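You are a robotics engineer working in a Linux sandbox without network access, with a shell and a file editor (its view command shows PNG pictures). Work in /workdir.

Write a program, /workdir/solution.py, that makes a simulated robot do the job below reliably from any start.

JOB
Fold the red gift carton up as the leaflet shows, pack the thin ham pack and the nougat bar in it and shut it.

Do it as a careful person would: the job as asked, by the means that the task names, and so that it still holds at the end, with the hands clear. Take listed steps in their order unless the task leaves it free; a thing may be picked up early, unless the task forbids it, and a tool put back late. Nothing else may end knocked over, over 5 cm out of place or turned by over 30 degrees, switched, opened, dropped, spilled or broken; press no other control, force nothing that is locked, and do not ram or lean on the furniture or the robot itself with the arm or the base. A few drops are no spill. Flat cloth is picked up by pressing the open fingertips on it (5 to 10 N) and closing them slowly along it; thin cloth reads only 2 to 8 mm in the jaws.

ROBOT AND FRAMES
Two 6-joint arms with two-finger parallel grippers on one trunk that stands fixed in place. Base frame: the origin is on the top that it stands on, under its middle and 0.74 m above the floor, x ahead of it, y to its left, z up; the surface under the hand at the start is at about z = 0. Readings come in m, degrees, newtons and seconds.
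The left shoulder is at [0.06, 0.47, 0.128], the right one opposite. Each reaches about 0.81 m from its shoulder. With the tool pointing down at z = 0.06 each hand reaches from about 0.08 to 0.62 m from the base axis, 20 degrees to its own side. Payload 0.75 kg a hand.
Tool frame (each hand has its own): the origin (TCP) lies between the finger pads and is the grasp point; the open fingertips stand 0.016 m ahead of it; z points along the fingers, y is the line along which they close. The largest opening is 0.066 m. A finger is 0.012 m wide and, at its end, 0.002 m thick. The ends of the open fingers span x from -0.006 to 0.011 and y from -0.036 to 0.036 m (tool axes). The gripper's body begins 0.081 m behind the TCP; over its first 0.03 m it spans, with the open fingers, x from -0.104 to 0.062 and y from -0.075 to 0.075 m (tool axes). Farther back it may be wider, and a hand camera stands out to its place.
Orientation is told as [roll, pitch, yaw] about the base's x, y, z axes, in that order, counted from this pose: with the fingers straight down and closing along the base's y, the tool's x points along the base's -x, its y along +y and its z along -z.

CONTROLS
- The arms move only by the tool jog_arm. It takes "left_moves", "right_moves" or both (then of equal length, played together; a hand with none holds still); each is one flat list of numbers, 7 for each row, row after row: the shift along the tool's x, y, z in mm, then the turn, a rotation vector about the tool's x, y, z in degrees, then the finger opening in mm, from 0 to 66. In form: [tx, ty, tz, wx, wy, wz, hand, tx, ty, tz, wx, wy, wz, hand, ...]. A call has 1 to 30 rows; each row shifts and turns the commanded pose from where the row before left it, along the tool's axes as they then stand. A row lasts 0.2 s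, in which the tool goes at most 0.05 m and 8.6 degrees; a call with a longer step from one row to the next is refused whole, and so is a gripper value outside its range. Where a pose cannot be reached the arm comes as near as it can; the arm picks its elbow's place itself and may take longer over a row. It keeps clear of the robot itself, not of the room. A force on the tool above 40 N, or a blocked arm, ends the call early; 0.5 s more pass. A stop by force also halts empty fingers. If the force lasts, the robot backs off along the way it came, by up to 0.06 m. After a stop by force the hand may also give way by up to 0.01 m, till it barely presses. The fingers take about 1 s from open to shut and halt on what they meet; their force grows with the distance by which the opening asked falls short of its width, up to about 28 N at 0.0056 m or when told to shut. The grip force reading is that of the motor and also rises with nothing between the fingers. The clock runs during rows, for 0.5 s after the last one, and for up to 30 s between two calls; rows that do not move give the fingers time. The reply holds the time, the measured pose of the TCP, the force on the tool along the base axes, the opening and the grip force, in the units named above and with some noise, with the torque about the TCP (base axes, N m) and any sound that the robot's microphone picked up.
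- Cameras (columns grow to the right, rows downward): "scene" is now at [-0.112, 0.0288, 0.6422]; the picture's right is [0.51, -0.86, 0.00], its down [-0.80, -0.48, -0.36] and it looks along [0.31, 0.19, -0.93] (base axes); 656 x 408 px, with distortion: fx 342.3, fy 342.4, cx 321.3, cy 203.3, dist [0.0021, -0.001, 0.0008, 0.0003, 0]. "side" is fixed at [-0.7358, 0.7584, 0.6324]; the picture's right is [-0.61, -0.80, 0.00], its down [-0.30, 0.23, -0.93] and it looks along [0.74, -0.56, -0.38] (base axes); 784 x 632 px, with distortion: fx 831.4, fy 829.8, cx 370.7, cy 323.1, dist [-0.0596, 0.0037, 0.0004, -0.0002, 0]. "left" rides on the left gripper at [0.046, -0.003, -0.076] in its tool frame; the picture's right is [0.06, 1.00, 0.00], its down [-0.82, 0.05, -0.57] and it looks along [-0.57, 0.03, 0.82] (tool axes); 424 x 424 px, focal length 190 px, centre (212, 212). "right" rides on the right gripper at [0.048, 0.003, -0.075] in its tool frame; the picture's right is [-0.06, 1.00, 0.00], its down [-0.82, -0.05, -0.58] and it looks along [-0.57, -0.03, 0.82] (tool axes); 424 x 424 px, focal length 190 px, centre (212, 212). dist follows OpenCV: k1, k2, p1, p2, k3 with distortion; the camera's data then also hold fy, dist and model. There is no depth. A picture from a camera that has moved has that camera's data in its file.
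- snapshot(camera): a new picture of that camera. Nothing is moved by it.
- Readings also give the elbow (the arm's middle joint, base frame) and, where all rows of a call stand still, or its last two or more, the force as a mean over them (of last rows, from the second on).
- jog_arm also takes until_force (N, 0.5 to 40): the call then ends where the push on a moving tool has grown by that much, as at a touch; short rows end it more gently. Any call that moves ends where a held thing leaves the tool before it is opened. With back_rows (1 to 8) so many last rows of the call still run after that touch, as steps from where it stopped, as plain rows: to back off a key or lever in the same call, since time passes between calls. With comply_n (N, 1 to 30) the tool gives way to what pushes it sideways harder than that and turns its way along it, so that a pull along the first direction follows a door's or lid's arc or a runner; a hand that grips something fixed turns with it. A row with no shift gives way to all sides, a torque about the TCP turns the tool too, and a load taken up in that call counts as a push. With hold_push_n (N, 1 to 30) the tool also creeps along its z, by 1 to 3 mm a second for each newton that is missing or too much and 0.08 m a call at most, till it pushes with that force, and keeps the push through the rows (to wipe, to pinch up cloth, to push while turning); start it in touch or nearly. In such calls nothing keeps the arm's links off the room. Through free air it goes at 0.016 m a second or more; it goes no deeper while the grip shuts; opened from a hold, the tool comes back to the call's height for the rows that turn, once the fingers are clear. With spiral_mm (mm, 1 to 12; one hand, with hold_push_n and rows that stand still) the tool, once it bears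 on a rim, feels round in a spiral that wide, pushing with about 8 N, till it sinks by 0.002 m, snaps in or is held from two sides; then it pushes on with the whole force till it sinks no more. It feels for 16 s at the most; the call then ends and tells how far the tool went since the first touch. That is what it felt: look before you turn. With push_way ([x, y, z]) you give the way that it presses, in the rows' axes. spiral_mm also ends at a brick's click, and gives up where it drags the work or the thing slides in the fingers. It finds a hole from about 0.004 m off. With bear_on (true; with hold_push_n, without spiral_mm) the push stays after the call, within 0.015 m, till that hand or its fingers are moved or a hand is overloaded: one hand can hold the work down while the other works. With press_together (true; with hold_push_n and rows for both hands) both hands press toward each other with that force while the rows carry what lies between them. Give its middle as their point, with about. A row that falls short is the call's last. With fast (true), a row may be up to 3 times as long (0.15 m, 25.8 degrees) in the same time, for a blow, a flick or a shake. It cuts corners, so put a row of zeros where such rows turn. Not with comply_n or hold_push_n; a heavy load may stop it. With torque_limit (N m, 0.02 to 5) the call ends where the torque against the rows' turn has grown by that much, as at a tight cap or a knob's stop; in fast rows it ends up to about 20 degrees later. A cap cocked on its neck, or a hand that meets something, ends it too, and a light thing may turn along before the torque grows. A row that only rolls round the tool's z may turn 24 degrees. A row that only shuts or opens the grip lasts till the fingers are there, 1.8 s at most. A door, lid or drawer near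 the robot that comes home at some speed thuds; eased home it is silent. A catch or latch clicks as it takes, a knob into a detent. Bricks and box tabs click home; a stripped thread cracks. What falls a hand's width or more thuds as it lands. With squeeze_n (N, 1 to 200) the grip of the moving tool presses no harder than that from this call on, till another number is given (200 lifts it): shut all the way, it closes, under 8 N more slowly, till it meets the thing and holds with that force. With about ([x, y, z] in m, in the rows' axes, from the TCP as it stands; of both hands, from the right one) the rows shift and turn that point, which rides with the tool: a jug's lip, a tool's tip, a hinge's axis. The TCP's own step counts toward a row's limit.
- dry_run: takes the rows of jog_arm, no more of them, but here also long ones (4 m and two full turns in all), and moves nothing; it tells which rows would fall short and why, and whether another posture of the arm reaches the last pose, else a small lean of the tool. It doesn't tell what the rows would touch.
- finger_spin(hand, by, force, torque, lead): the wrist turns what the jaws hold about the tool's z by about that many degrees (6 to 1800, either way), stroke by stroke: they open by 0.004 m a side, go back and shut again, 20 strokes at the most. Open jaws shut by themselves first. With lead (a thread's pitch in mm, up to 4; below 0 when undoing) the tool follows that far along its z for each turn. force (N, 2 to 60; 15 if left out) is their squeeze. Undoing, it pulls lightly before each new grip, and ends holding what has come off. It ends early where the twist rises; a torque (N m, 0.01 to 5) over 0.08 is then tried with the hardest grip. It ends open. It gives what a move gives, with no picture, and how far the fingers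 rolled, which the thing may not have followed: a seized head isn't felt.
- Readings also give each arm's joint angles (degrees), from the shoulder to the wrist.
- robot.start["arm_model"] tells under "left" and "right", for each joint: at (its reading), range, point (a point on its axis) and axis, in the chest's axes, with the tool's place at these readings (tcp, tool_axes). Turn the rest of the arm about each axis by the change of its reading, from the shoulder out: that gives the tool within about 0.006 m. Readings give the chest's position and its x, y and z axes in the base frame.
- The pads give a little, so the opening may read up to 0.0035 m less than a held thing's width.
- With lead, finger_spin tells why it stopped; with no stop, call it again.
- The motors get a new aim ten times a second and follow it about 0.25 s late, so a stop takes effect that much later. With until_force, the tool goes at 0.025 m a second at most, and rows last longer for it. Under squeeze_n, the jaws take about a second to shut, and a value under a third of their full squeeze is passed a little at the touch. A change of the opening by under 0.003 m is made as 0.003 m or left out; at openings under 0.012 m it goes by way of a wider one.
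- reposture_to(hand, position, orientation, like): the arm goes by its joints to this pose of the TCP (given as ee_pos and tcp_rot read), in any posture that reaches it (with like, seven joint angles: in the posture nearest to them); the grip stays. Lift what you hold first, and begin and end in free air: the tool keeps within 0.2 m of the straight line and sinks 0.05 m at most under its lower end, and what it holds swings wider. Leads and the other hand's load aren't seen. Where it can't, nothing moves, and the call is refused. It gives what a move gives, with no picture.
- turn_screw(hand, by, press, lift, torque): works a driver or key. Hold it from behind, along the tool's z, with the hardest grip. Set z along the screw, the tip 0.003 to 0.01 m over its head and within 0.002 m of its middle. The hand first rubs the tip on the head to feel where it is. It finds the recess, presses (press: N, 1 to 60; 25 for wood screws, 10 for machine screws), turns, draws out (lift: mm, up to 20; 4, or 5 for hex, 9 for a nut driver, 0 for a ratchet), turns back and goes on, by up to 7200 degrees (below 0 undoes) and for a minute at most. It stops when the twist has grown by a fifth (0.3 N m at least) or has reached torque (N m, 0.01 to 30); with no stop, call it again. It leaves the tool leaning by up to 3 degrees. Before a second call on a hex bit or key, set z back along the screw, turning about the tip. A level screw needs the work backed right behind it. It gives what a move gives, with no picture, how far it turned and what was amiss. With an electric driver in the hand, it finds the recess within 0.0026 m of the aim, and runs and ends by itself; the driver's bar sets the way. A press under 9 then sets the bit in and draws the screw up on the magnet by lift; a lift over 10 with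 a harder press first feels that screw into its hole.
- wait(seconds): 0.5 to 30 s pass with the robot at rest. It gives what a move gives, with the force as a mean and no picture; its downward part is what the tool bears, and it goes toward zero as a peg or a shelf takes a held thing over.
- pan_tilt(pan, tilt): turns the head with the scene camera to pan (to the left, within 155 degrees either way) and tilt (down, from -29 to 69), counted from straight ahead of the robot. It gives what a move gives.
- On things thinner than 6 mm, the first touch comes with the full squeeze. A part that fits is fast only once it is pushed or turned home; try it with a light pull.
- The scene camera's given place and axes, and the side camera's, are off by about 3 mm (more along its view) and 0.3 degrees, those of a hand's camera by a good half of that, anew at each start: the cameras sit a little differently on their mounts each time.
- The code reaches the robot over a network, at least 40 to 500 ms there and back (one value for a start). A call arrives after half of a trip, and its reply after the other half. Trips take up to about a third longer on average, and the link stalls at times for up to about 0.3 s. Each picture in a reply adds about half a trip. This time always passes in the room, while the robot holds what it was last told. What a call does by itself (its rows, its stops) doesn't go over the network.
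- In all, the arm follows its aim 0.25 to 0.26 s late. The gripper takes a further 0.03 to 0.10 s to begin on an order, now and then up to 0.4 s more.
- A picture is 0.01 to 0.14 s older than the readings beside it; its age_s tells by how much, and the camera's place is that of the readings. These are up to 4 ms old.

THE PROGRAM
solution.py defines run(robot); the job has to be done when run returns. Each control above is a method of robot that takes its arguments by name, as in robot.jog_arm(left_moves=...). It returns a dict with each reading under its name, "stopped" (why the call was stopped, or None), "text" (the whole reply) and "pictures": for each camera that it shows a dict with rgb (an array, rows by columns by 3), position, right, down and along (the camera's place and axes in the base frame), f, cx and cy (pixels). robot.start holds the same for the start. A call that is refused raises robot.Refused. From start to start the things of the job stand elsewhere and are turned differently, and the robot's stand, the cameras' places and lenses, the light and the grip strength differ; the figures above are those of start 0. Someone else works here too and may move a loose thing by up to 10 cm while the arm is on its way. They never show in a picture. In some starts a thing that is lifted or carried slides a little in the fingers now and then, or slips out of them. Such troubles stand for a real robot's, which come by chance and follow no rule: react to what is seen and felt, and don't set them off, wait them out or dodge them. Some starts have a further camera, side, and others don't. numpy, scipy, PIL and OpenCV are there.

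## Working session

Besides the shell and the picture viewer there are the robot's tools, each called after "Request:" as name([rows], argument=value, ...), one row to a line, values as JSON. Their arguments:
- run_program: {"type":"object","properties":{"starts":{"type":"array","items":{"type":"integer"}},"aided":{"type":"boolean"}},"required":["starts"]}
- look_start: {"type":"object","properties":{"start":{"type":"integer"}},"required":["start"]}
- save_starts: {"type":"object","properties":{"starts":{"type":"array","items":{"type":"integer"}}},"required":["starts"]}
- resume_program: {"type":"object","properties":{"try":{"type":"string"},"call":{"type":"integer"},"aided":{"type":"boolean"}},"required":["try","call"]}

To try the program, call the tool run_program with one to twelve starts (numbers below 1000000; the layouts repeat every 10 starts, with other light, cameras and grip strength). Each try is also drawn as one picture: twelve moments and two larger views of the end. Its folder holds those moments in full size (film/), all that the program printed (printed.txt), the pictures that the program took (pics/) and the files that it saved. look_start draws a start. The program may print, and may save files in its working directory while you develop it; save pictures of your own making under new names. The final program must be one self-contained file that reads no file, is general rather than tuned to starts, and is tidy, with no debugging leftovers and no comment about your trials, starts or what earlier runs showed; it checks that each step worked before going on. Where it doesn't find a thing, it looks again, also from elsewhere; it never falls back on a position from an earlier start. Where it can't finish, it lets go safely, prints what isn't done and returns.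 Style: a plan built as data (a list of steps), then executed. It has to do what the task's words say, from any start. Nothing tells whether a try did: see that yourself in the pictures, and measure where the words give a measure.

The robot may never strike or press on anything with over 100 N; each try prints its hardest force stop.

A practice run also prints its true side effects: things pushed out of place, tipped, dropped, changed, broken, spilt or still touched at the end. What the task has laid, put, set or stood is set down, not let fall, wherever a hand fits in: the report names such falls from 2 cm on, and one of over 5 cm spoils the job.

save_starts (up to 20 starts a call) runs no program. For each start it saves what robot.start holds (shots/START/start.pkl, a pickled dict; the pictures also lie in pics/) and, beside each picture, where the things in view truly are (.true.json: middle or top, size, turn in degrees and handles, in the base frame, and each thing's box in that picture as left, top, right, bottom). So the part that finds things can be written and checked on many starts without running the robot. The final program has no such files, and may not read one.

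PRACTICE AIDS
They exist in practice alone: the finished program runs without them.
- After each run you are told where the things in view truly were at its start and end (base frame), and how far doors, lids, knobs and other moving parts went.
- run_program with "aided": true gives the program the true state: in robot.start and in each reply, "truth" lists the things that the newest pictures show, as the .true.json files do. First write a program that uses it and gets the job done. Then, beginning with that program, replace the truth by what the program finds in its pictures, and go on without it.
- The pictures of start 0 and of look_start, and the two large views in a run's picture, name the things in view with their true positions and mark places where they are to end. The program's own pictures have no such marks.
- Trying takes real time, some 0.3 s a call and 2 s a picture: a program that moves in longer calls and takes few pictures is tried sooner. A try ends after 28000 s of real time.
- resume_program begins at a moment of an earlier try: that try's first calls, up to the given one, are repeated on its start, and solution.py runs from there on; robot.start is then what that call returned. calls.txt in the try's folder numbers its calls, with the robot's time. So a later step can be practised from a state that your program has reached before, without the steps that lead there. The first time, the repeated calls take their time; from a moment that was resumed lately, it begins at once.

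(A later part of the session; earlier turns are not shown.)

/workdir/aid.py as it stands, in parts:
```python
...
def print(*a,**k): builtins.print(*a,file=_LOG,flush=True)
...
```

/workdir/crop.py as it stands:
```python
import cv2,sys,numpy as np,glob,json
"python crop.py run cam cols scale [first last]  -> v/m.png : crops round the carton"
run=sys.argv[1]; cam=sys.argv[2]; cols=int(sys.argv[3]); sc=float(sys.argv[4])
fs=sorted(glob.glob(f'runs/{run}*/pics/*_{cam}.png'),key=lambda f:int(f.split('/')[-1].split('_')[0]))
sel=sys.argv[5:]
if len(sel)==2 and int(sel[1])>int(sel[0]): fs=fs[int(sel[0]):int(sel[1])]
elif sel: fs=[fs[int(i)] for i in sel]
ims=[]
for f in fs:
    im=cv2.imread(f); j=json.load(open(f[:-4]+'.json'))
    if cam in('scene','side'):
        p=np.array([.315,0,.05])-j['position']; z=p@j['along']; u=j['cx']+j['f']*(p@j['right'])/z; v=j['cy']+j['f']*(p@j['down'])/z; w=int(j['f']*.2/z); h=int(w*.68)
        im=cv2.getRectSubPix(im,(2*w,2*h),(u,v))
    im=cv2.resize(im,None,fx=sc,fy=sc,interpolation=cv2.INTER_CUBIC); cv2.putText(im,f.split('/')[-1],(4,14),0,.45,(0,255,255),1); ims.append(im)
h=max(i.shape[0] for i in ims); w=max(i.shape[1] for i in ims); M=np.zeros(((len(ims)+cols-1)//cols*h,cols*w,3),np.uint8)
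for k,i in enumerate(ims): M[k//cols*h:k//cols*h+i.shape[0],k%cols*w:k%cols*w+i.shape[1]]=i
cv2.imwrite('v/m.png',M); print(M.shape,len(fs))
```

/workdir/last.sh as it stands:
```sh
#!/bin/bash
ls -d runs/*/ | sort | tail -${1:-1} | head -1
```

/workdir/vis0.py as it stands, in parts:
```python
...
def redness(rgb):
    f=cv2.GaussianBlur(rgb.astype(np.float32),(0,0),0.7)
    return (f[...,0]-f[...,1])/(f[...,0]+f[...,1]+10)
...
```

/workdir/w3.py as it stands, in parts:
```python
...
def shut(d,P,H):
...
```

```bash
cd /workdir && cat $(./last.sh)log.txt; python crop.py 041 side 4 1.4
```

```text
behind [589.7] lid=-32 moved[-0.1 -1.   0. ] tilt=2 |r e[-0.1  0.4 -1.3] F[ 2.9 -4.1 -0.2] w0.0
52 [594.5] B=91 lid=48 Lw=100 moved[-1.2 -1.9  0. ] |r e[ 0.   3.  -2.2] F[ 5.7 -4.1  1.7] w0.0
opened [597.6] lid=46 moved[-1.3 -2.9 -1. ] |r e[ 2.9  4.6 -2.4] F[-4.5  8.9  0.3] w50.2
caged [601.1] lid=49 tuck=60 moved[-1.3 -2.9 -1. ] |r e[-1.1 -2.8 -1.8] F[-4.5  4.2  1.7] w44.1
tucked [605.2] lid=55 tuck=114 Lw=102 moved[-1.3 -2.9 -1. ] |r e[-1.2 -6.1 -5.7] F[-3.  -2.4  3.3] w27.4
entered [608.8] lid=64 tuck=117 Lw=106 moved[-1.2 -1.9 -1. ] |r e[-2.1  0.6  2.5] F[ 3.2 -3.8 12.1] w28.9
B off [612.3] lid=68 tuck=104 Lw=116 moved[-1.2 -1.9 -1. ] |r e[-0.6  3.3 -0.3] F[ 2.5 -1.3  4.6] w48.6 |l e[-3.4 -4.8 -0.2] F[-1.5 -0.8 26.5] w0.0
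pressed [617.8] lid=92 tuck=88 Lw=96 moved[-2.3 -2.8 -1. ] |r e[-0.5  1.5 -4.7] F[-0.7  2.3 15.9] w47.9
free [627.1] moved[-2.3 -2.8 -1. ]
later [638.7] moved[-2.3 -2.8 -1. ]
(663, 1312, 3) 11
```

View /workdir/v/m.png

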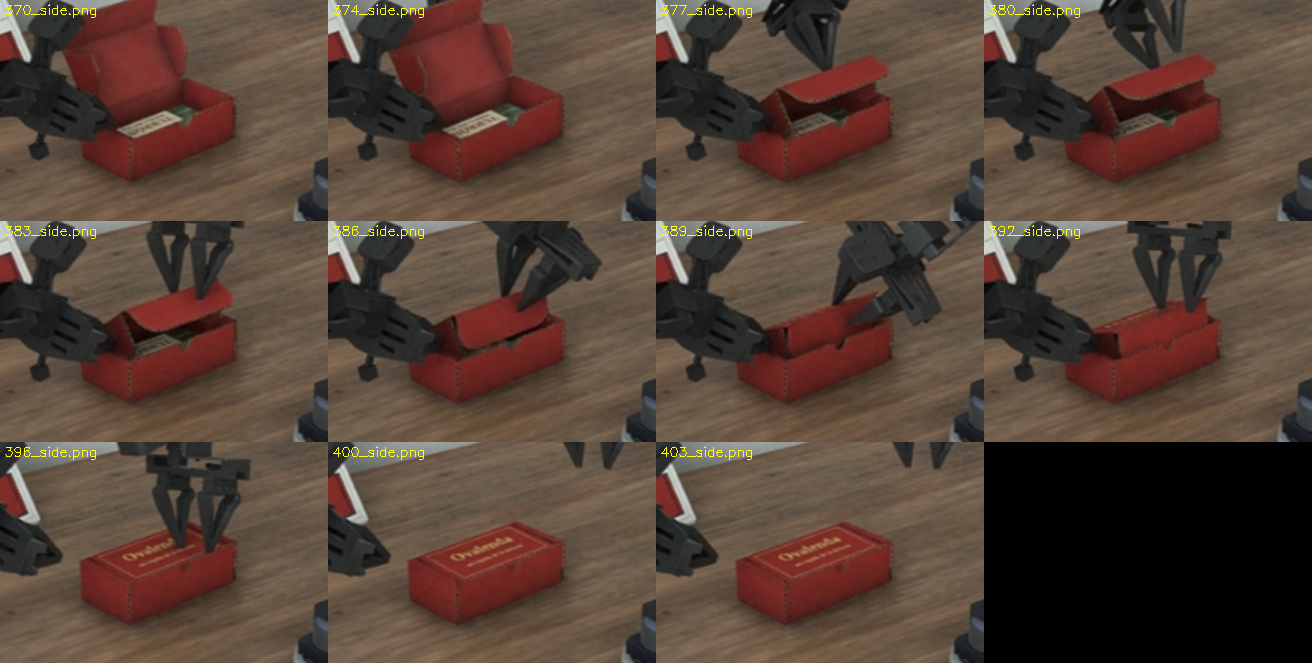

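```bash
cd /workdir
mkdir -p keep && cp w1.py w2.py w3.py aid.py keep/ && python - <<'EOF'
import cv2,numpy as np
from vis0 import *
M=cv2.imread('v/blank.png'); r=redness(M[...,::-1])
def px(p): return np.array([(p[0]+210)*4,(240-p[1])*4])
# symmetric average
rs=(r+np.roll(r[:,::-1],1,1))/2
print('levels',np.median(rs[rs>.35]),np.median(rs[(rs<.25)&(rs>.05)]))
m=(rs>(np.median(rs[rs>.35])+np.median(rs[(rs<.25)&(rs>.05)]))/2).astype(np.uint8)
c=max(cv2.findContours(m,cv2.RETR_EXTERNAL,cv2.CHAIN_APPROX_NONE)[0],key=len)
a=cv2.approxPolyDP(c,1.6,True)[:,0]; P=np.c_[a[:,0]/4-210,240-a[:,1]/4]; print([tuple(p) for p in P[P[:,0]>=-1].round(1).tolist()])
im=M.copy(); cv2.polylines(im,[a],True,(0,255,255),1); cv2.imwrite('v/m.png',cv2.resize(im[:,800:],None,fx=.85,fy=.85,interpolation=cv2.INTER_AREA))
EOF
```

```text
levels 0.3965144 0.11757776
[(1.5, -86.0), (4.2, -87.0), (8.0, -90.2), (11.5, -95.8), (16.2, -96.5), (81.2, -96.2), (86.5, -94.0), (96.5, -93.5), (99.8, -92.2), (121.5, -78.5), (122.2, -75.2), (122.2, -55.8), (121.5, -50.8), (118.5, -46.8), (118.8, -45.8), (122.5, -45.0), (138.8, -44.5), (140.0, -41.8), (142.0, -40.5), (153.0, -40.5), (193.8, -38.0), (196.2, -37.2), (197.0, -34.8), (197.5, -18.2), (196.8, -11.8), (198.0, -8.8), (196.8, -6.5), (197.0, -3.2), (196.2, 3.2), (196.5, 7.5), (197.5, 8.8), (196.8, 10.5), (196.8, 33.2), (196.2, 36.2), (195.2, 37.2), (193.0, 38.0), (142.8, 41.0), (141.0, 41.5), (139.5, 44.0), (137.8, 45.0), (120.0, 45.8), (119.5, 46.5), (118.5, 46.0), (118.0, 47.0), (121.2, 50.5), (122.2, 54.8), (122.0, 77.8), (121.2, 79.5), (117.5, 82.2), (97.0, 94.0), (85.2, 95.5), (83.0, 96.5), (80.5, 99.0), (82.8, 101.0), (90.8, 104.5), (98.5, 110.5), (108.5, 120.8), (116.0, 131.2), (118.2, 135.2), (118.8, 137.8), (118.2, 157.0), (117.2, 159.0), (114.2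, 160.5), (92.8, 168.2), (77.0, 173.2), (75.5, 174.8), (74.0, 180.0), (70.5, 181.5), (69.5, 183.2), (70.0, 206.0), (68.2, 213.2), (64.5, 219.5), (62.0, 222.0), (57.0, 225.5), (53.5, 226.8), (45.0, 228.0), (3.2, 228.0), (0.0, 227.5)]
```

View /workdir/v/m.png

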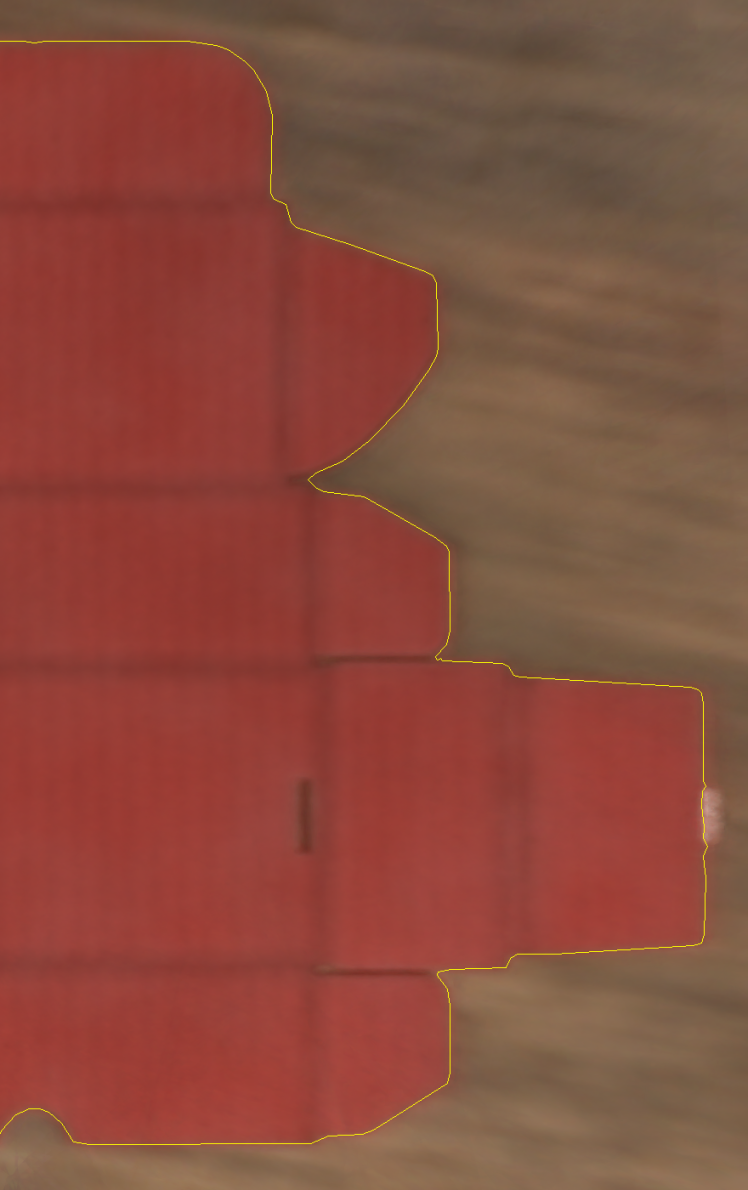

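```bash
cd /workdir && ls -la . src keep && cat src/a_motion.py
```

```text
.:
total 224
drwxr-xr-x 10 agent agent  4096 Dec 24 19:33 .
drwxr-xr-x 22 root  root   4096 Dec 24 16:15 ..
-rw-r--r--  1 agent agent  3294 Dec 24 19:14 aid.py
-rw-r--r--  1 agent agent  1202 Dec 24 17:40 cal1.py
-rw-r--r--  1 agent agent  1995 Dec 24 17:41 cal2.py
-rw-r--r--  1 agent agent  1167 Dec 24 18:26 crop.py
-rw-r--r--  1 agent agent  5084 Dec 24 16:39 dev.py
-rw-r--r--  1 agent agent  4195 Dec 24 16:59 dev2.py
-rw-r--r--  1 agent agent  1178 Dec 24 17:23 dev3.py
-rw-r--r--  1 agent agent  9429 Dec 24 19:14 geo.py
drwxr-xr-x  2 agent agent  4096 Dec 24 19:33 keep
-rw-r--r--  1 agent agent  1688 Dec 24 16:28 kin.py
-rwxr-xr-x  1 agent agent    59 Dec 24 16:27 last.sh
-rw-r--r--  1 agent agent     0 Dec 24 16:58 log.txt
-rwxr-xr-x  1 agent agent    35 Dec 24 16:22 mk.sh
-rw-r--r--  1 agent agent  2869 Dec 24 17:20 mock.py
-rw-r--r--  1 agent agent   739 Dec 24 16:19 mont.py
drwxr-xr-x  2 agent agent  4096 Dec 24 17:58 old
drwxr-xr-x  2 agent agent  4096 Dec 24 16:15 pics
-rw-r--r--  1 agent agent   926 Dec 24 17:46 plot.py
-rw-r--r--  1 agent agent  1994 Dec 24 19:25 r.py
-rw-r--r--  1 agent agent   299 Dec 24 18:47 res.py
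drwxr-xr-x 44 agent agent  4096 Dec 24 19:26 runs
-rw-r--r--  1 agent agent   275 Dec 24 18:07 s1.py
-rw-r--r--  1 agent agent   590 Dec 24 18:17 s2.py
-rw-r--r--  1 agent agent   487 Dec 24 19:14 s3.py
-rw-r--r--  1 agent agent  1062 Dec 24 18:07 search.py
drwxr-xr-x 22 agent agent  4096 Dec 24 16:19 shots
-rw-r--r--  1 agent agent   152 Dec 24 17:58 show.py
-rw-r--r--  1 agent agent 28894 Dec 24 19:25 solution.py
drwxr-xr-x  2 agent agent  4096 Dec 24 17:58 src
drwxr-xr-x  3 agent agent  4096 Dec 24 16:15 start0
-rw-r--r--  1 agent agent  1196 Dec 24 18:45 tmpl.py
drwxr-xr-x  2 agent agent  4096 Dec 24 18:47 v
-rw-r--r--  1 agent agent  3211 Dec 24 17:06 vis0.py
-rw-r--r--  1 agent agent   409 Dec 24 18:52 w0.py
-rw-r--r--  1 agent agent  2977 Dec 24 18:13 w1.py
-rw-r--r--  1 agent agent  3280 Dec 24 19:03 w2.py
-rw-r--r--  1 agent agent  4686 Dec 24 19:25 w3.py
-rw-r--r--  1 agent agent  2084 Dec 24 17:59 x1.py
-rw-r--r--  1 agent agent   173 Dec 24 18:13 x2.py
-rw-r--r--  1 agent agent   471 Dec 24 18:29 x3.py
-rw-r--r--  1 agent agent   141 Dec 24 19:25 x4.py

keep:
total 28
drwxr-xr-x  2 agent agent 4096 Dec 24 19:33 .
drwxr-xr-x 10 agent agent 4096 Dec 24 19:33 ..
-rw-r--r--  1 agent agent 3294 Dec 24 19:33 aid.py
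-rw-r--r--  1 agent agent 2977 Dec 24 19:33 w1.py
-rw-r--r--  1 agent agent 3280 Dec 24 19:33 w2.py
-rw-r--r--  1 agent agent 4686 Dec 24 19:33 w3.py

src:
total 24
drwxr-xr-x  2 agent agent  4096 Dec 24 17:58 .
drwxr-xr-x 10 agent agent  4096 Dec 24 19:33 ..
-rw-r--r--  1 agent agent 12522 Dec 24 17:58 a_motion.py
"""Fold the gift carton, pack the ham and the nougat in it, and shut it.

Lengths are in mm, angles in degrees and forces in N unless a name says otherwise.
The carton's frame has its origin under the middle of the floor panel, x along the
long walls, y toward the lid and z up.
"""
from dataclasses import dataclass

import cv2
import numpy as np
from scipy.ndimage import map_coordinates
from scipy.optimize import least_squares
from scipy.spatial.transform import Rotation

LEFT, RIGHT = "left", "right"
OTHER = {LEFT: RIGHT, RIGHT: LEFT}
SIDE = {LEFT: -1, RIGHT: 1}


class Failed(Exception):
    """A step could not be carried out."""


# ---------------------------------------------------------------- geometry

def turn(x=0.0, y=0.0, z=0.0):
    """Matrix of a rotation vector in degrees."""
    return cv2.Rodrigues(np.radians([float(x), float(y), float(z)]))[0]


def turn_vector(matrix):
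    return np.degrees(Rotation.from_matrix(matrix).as_rotvec())


def cos(angle):
    return np.cos(np.radians(angle))


def sin(angle):
    return np.sin(np.radians(angle))


def wrap(angle):
    return (angle + 180.0) % 360.0 - 180.0


def aim(camera, lean=0.0, toward=0.0):
    """Tool axes: fingers down, the hand camera on the side `camera` (an azimuth),
    then the gripper's body leant by `lean` toward the azimuth `toward`."""
    return (turn(-lean * sin(toward), lean * cos(toward), 0) @ turn(z=camera)
            @ np.diag([1.0, -1.0, -1.0]))


# ---------------------------------------------------------------- the arms

SHOULDER = {LEFT: np.array([60.0, 470.0, 128.0]), RIGHT: np.array([60.0, -470.0, 128.0])}
UPPER_ARM, FOREARM, HAND_LENGTH = np.array([60.0, 0.0, 300.0]), 300.0, 199.7
FLANGE = np.array([[0.0, 0.0, 1.0], [0.0, 1.0, 0.0], [-1.0, 0.0, 0.0]])
POINTING_DOWN = np.diag([-1.0, 1.0, -1.0])
FINGERTIP = np.array([3.0, 0.0, 16.0])
JOINT_SIGN = {LEFT: np.array([-1, 1, 1, -1, 1, -1]), RIGHT: np.ones(6)}
JOINT_LOW = np.array([-172.0, -101.0, 5.0, -172.0, -102.0, -172.0])
JOINT_HIGH = np.array([172.0, 67.0, 175.0, 172.0, 123.0, 172.0])
STIFFNESS = np.radians([108.0, 250.0, 255.0, 53.0, 104.0, 25.0])   # N m per degree
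FRICTION_LAG = np.array([0.31, 0.08, 0.48, 0.19, 0.12, 0.32])
LAG_PER_LOAD = np.array([0.0, 0.147, 0.0, 0.0, 0.0, 0.0])


def chain(hand, q):
    """Fingertip, tool axes, joint axes and joint places for the joint angles q."""
    waist = turn(z=q[0])
    upper = waist @ turn(y=q[1])
    fore = upper @ turn(y=q[2] - 90)
    rolled = fore @ turn(x=q[3])
    bent = rolled @ turn(y=q[4])
    axes = bent @ turn(x=q[5]) @ FLANGE
    shoulder = SHOULDER[hand]
    elbow = shoulder + upper @ UPPER_ARM
    wrist = elbow + fore[:, 0] * FOREARM
    tip = wrist + axes[:, 2] * HAND_LENGTH + axes @ FINGERTIP
    joint_axes = np.array([waist[:, 2], waist[:, 1], waist[:, 1], fore[:, 0], rolled[:, 1], bent[:, 0]])
    return tip, axes, joint_axes, np.array([shoulder, shoulder, elbow, wrist, wrist, wrist])


def forward(hand, q):
    return chain(hand, q)[:2]


def inverse(hand, tip, axes, near):
    """The joint angles within range that are nearest to `near`, or None."""
    wrist = tip - axes @ FINGERTIP - axes[:, 2] * HAND_LENGTH - SHOULDER[hand]
    upper = np.linalg.norm(UPPER_ARM)
    crook = np.degrees(np.arctan2(UPPER_ARM[0], UPPER_ARM[2]))
    stretch = (wrist @ wrist - upper ** 2 - FOREARM ** 2) / (2 * upper * FOREARM)
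    if abs(stretch) > 0.985:
        return None
    bend = np.degrees(np.arccos(stretch))
    q0 = np.degrees(np.arctan2(wrist[1], wrist[0]))
    q1 = np.degrees(np.arctan2(np.hypot(*wrist[:2]), wrist[2])
                    - np.arctan2(FOREARM * sin(bend), upper + FOREARM * stretch)) - crook
    q2 = bend + crook
    m = (turn(z=q0) @ turn(y=q1 + q2 - 90)).T @ axes @ FLANGE.T
    found = []
    for s in (1, -1):
        q = np.r_[q0, q1, q2, np.degrees([np.arctan2(s * m[1, 0], -s * m[2, 0]),
                                          s * np.arccos(np.clip(m[0, 0], -1, 1)),
                                          np.arctan2(s * m[0, 1], s * m[0, 2])])]
        if np.all(q > JOINT_LOW) and np.all(q < JOINT_HIGH):
            found.append(q)
    return min(found, key=lambda q: np.abs(q - near).sum(), default=None)


def joint_loads(hand, q, push):
    """Joint torques (N m): from the arm's own weight, and from pushing with the fingertip."""
    tip, axes, joint_axes, places = chain(hand, q)
    shoulder, elbow, wrist = places[0], places[2], places[3]
    centres = np.array([(shoulder + elbow) / 2, (elbow + wrist) / 2, wrist + 0.15 * (elbow - wrist),
                        wrist + 40 * axes[:, 2], tip - axes @ [28, 0, 121]])
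    weights = np.array([3.98, 2.84, 1.99, 1.42, 3.41])
    carried = np.arange(1, 6)[None, :] >= np.arange(6)[:, None]
    levers = np.cross(joint_axes[:, None], centres[None] - places[:, None]) / 1000
    return -(levers[..., 2] * carried) @ weights, np.cross(joint_axes, tip - places) @ push / 1000


@dataclass
class To:
    """A waypoint; what is left out stays as it was.

    With `jaw` (a direction) the point is that of the fingertip on that side, not the
    middle between the two. `push` is the force to bear on whatever is there. `free`
    goes there by the joints instead of along a straight line.
    """
    point: object = None
    axes: object = None
    gap: float = None
    push: object = None
    jaw: object = None
    speed: float = 130.0
    seconds: float = 0.0
    free: bool = False


class Arm:
    """One arm: its calibration, its aim, and the rows that take it to a new aim."""

    def __init__(self, hand, reading):
        self.hand = hand
        self.offset = np.zeros(6)       # true joint angles less the read ones
        self.gap = 1000 * reading[hand + "_gripper_width"]
        self.adopt(reading)

    def read_pose(self, reading):
        axes = Rotation.from_euler("xyz", reading[self.hand + "_tcp_rot"], degrees=True).as_matrix()
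        axes = axes @ POINTING_DOWN
        return 1000 * np.array(reading[self.hand + "_ee_pos"]) + axes @ FINGERTIP, axes

    def read_joints(self, reading):
        coarse = np.delete(reading[self.hand + "_joint angles"], 2) * JOINT_SIGN[self.hand]
        fine = inverse(self.hand, *self.read_pose(reading), coarse)
        return coarse if fine is None or np.abs(fine - coarse).max() > 2 else fine

    def adopt(self, reading):
        """Take the measured pose as the aim, as the robot does after a stop."""
        self.q = self.read_joints(reading) + self.offset
        self.sent = self.read_pose(reading)
        self.lag, self.push = np.zeros(6), np.zeros(3)

    def command(self, q, push):
        """The pose to ask for so that the soft arm comes to q and pushes as wanted."""
        weight, pushing = joint_loads(self.hand, q, push)
        lag = (FRICTION_LAG + LAG_PER_LOAD * np.abs(weight)) * self.lag
        return forward(self.hand, q - self.offset + lag + (pushing - weight) / STIFFNESS)

    def rows_to(self, tip, axes, gap, push, way):
        tip0, axes0 = forward(self.hand, self.q)
        q0, gap0, push0 = self.q, self.gap, self.push
        twist = turn_vector(axes0.T @ axes)
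        if way.free:
            goal = inverse(self.hand, tip, axes, q0)
            if goal is None:
                raise Failed(f"the {self.hand} hand cannot reach {tip.round()}")
            change = np.abs(goal - q0)
            count = max(change[:3].sum() / 4, change[1:].sum() / 9, np.linalg.norm(twist) / 6)
        else:
            count = np.linalg.norm(twist) / min(7, way.speed / 8)
        count = max(count, np.linalg.norm(tip - tip0) / (0.2 * way.speed),
                    np.linalg.norm(push - push0) / 7, way.seconds / 0.2, 1)
        count = int(np.ceil(count - 1e-6))
        rows = []
        for share in np.arange(1, count + 1) / count:
            if way.free:
                q = q0 + share * (goal - q0)
            else:
                q = inverse(self.hand, tip0 + share * (tip - tip0), axes0 @ turn(*(share * twist)), self.q)
                if q is None or np.abs(q - self.q).max() > 40:
                    raise Failed(f"the {self.hand} hand cannot reach {tip.round()}")
            self.lag = np.clip(self.lag + (q - self.q) / 0.08, -1, 1)
            self.q, self.gap, self.push = q, gap0 + share * (gap - gap0), push0 + share * (push - push0)
            rows += self.rows_for(*self.command(q, self.push))
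        return rows

    def rows_for(self, tip, axes):
        """The row, or rows if it is far, from the last pose sent to this one."""
        tip0, axes0 = self.sent
        twist = turn_vector(axes0.T @ axes)
        shift = (tip - axes @ FINGERTIP) - (tip0 - axes0 @ FINGERTIP)
        count = int(max(np.linalg.norm(shift) / 49, np.linalg.norm(twist) / 8.5)) + 1
        self.sent = tip, axes
        return [[*((axes0 @ turn(*(twist * i / count))).T @ shift / count), *(twist / count), self.gap]
                for i in range(count)]


class Rig:
    """Both arms, moved in a frame on the table.

    In the carton's frame the left hand's waypoints are mirrored, so that +x is each
    hand's own side and one set of figures serves both ends of the carton.
    """

    def __init__(self, robot):
        self.robot = robot
        self.reading = robot.start
        self.arms = {hand: Arm(hand, robot.start) for hand in (LEFT, RIGHT)}
        self.use_frame()

    def use_frame(self, place=(0.0, 0.0, 0.0), mirrored=False):
        self.origin = np.array([place[0], place[1], 0.0])
        self.frame = {hand: turn(z=place[2]) @ np.diag([SIDE[hand] if mirrored else 1, 1, 1])
                      for hand in self.arms}

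    def to_base(self, hand, axes):
        frame = self.frame[hand]
        return frame @ axes @ np.diag([1, np.linalg.det(frame), 1])

    def tip(self, hand):
        """Where the middle between the fingertips is, by the latest reading."""
        arm = self.arms[hand]
        tip = forward(hand, arm.read_joints(self.reading) + arm.offset)[0]
        return self.frame[hand].T @ (tip - self.origin)

    def width(self, hand):
        return 1000 * self.reading[hand + "_gripper_width"]

    def rows(self, hand, ways):
        arm, frame, rows = self.arms[hand], self.frame[hand], []
        for way in ways:
            tip, axes = forward(hand, arm.q)
            axes = axes if way.axes is None else self.to_base(hand, way.axes)
            gap = arm.gap if way.gap is None else way.gap
            push = arm.push if way.push is None else frame @ np.array(way.push, float)
            if way.point is not None:
                tip = self.origin + frame @ np.array(way.point, float)
                if way.jaw is not None:
                    tip = tip - axes[:, 1] * np.sign(axes[:, 1] @ frame @ way.jaw) * gap / 2
            rows += arm.rows_to(tip, axes, gap, push, way)
        return rows

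    def move(self, ways, **options):
        """Play the hands' waypoints together; `ways` maps a hand to its list."""
        before = {hand: dict(vars(arm)) for hand, arm in self.arms.items()}
        try:
            rows = {hand: self.rows(hand, hand_ways) for hand, hand_ways in ways.items()}
        except Failed:
            for hand, arm in self.arms.items():
                vars(arm).update(before[hand])
            raise
        count = max(map(len, rows.values()))
        for hand, hand_rows in rows.items():
            hand_rows += [[0, 0, 0, 0, 0, 0, self.arms[hand].gap]] * (count - len(hand_rows))
        for first in range(0, count, 30):
            moves = {hand + "_moves": [round(float(v), 4) for row in hand_rows[first:first + 30] for v in row]
                     for hand, hand_rows in rows.items()}
            self.reading = self.robot.jog_arm(**moves, **options)
            if self.reading["stopped"]:
                for hand in rows:
                    self.arms[hand].adopt(self.reading)
                raise Failed(f"a move was stopped: {self.reading['stopped']}")

    def pause(self, seconds):
        self.reading = self.robot.wait(seconds=seconds)

    def anchor(self, hand):
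        """Give a hand in free air an absolute aim, from which its rows then count."""
        arm = self.arms[hand]
        arm.adopt(self.reading)
        tip, axes = arm.command(arm.q, arm.push)
        self.reading = self.robot.reposture_to(
            hand=hand, position=list((tip - axes @ FINGERTIP) / 1000),
            orientation=list(Rotation.from_matrix(axes @ POINTING_DOWN).as_euler("xyz", degrees=True)),
            like=list(self.reading[hand + "_joint angles"]))
        arm.sent = tip, axes
```

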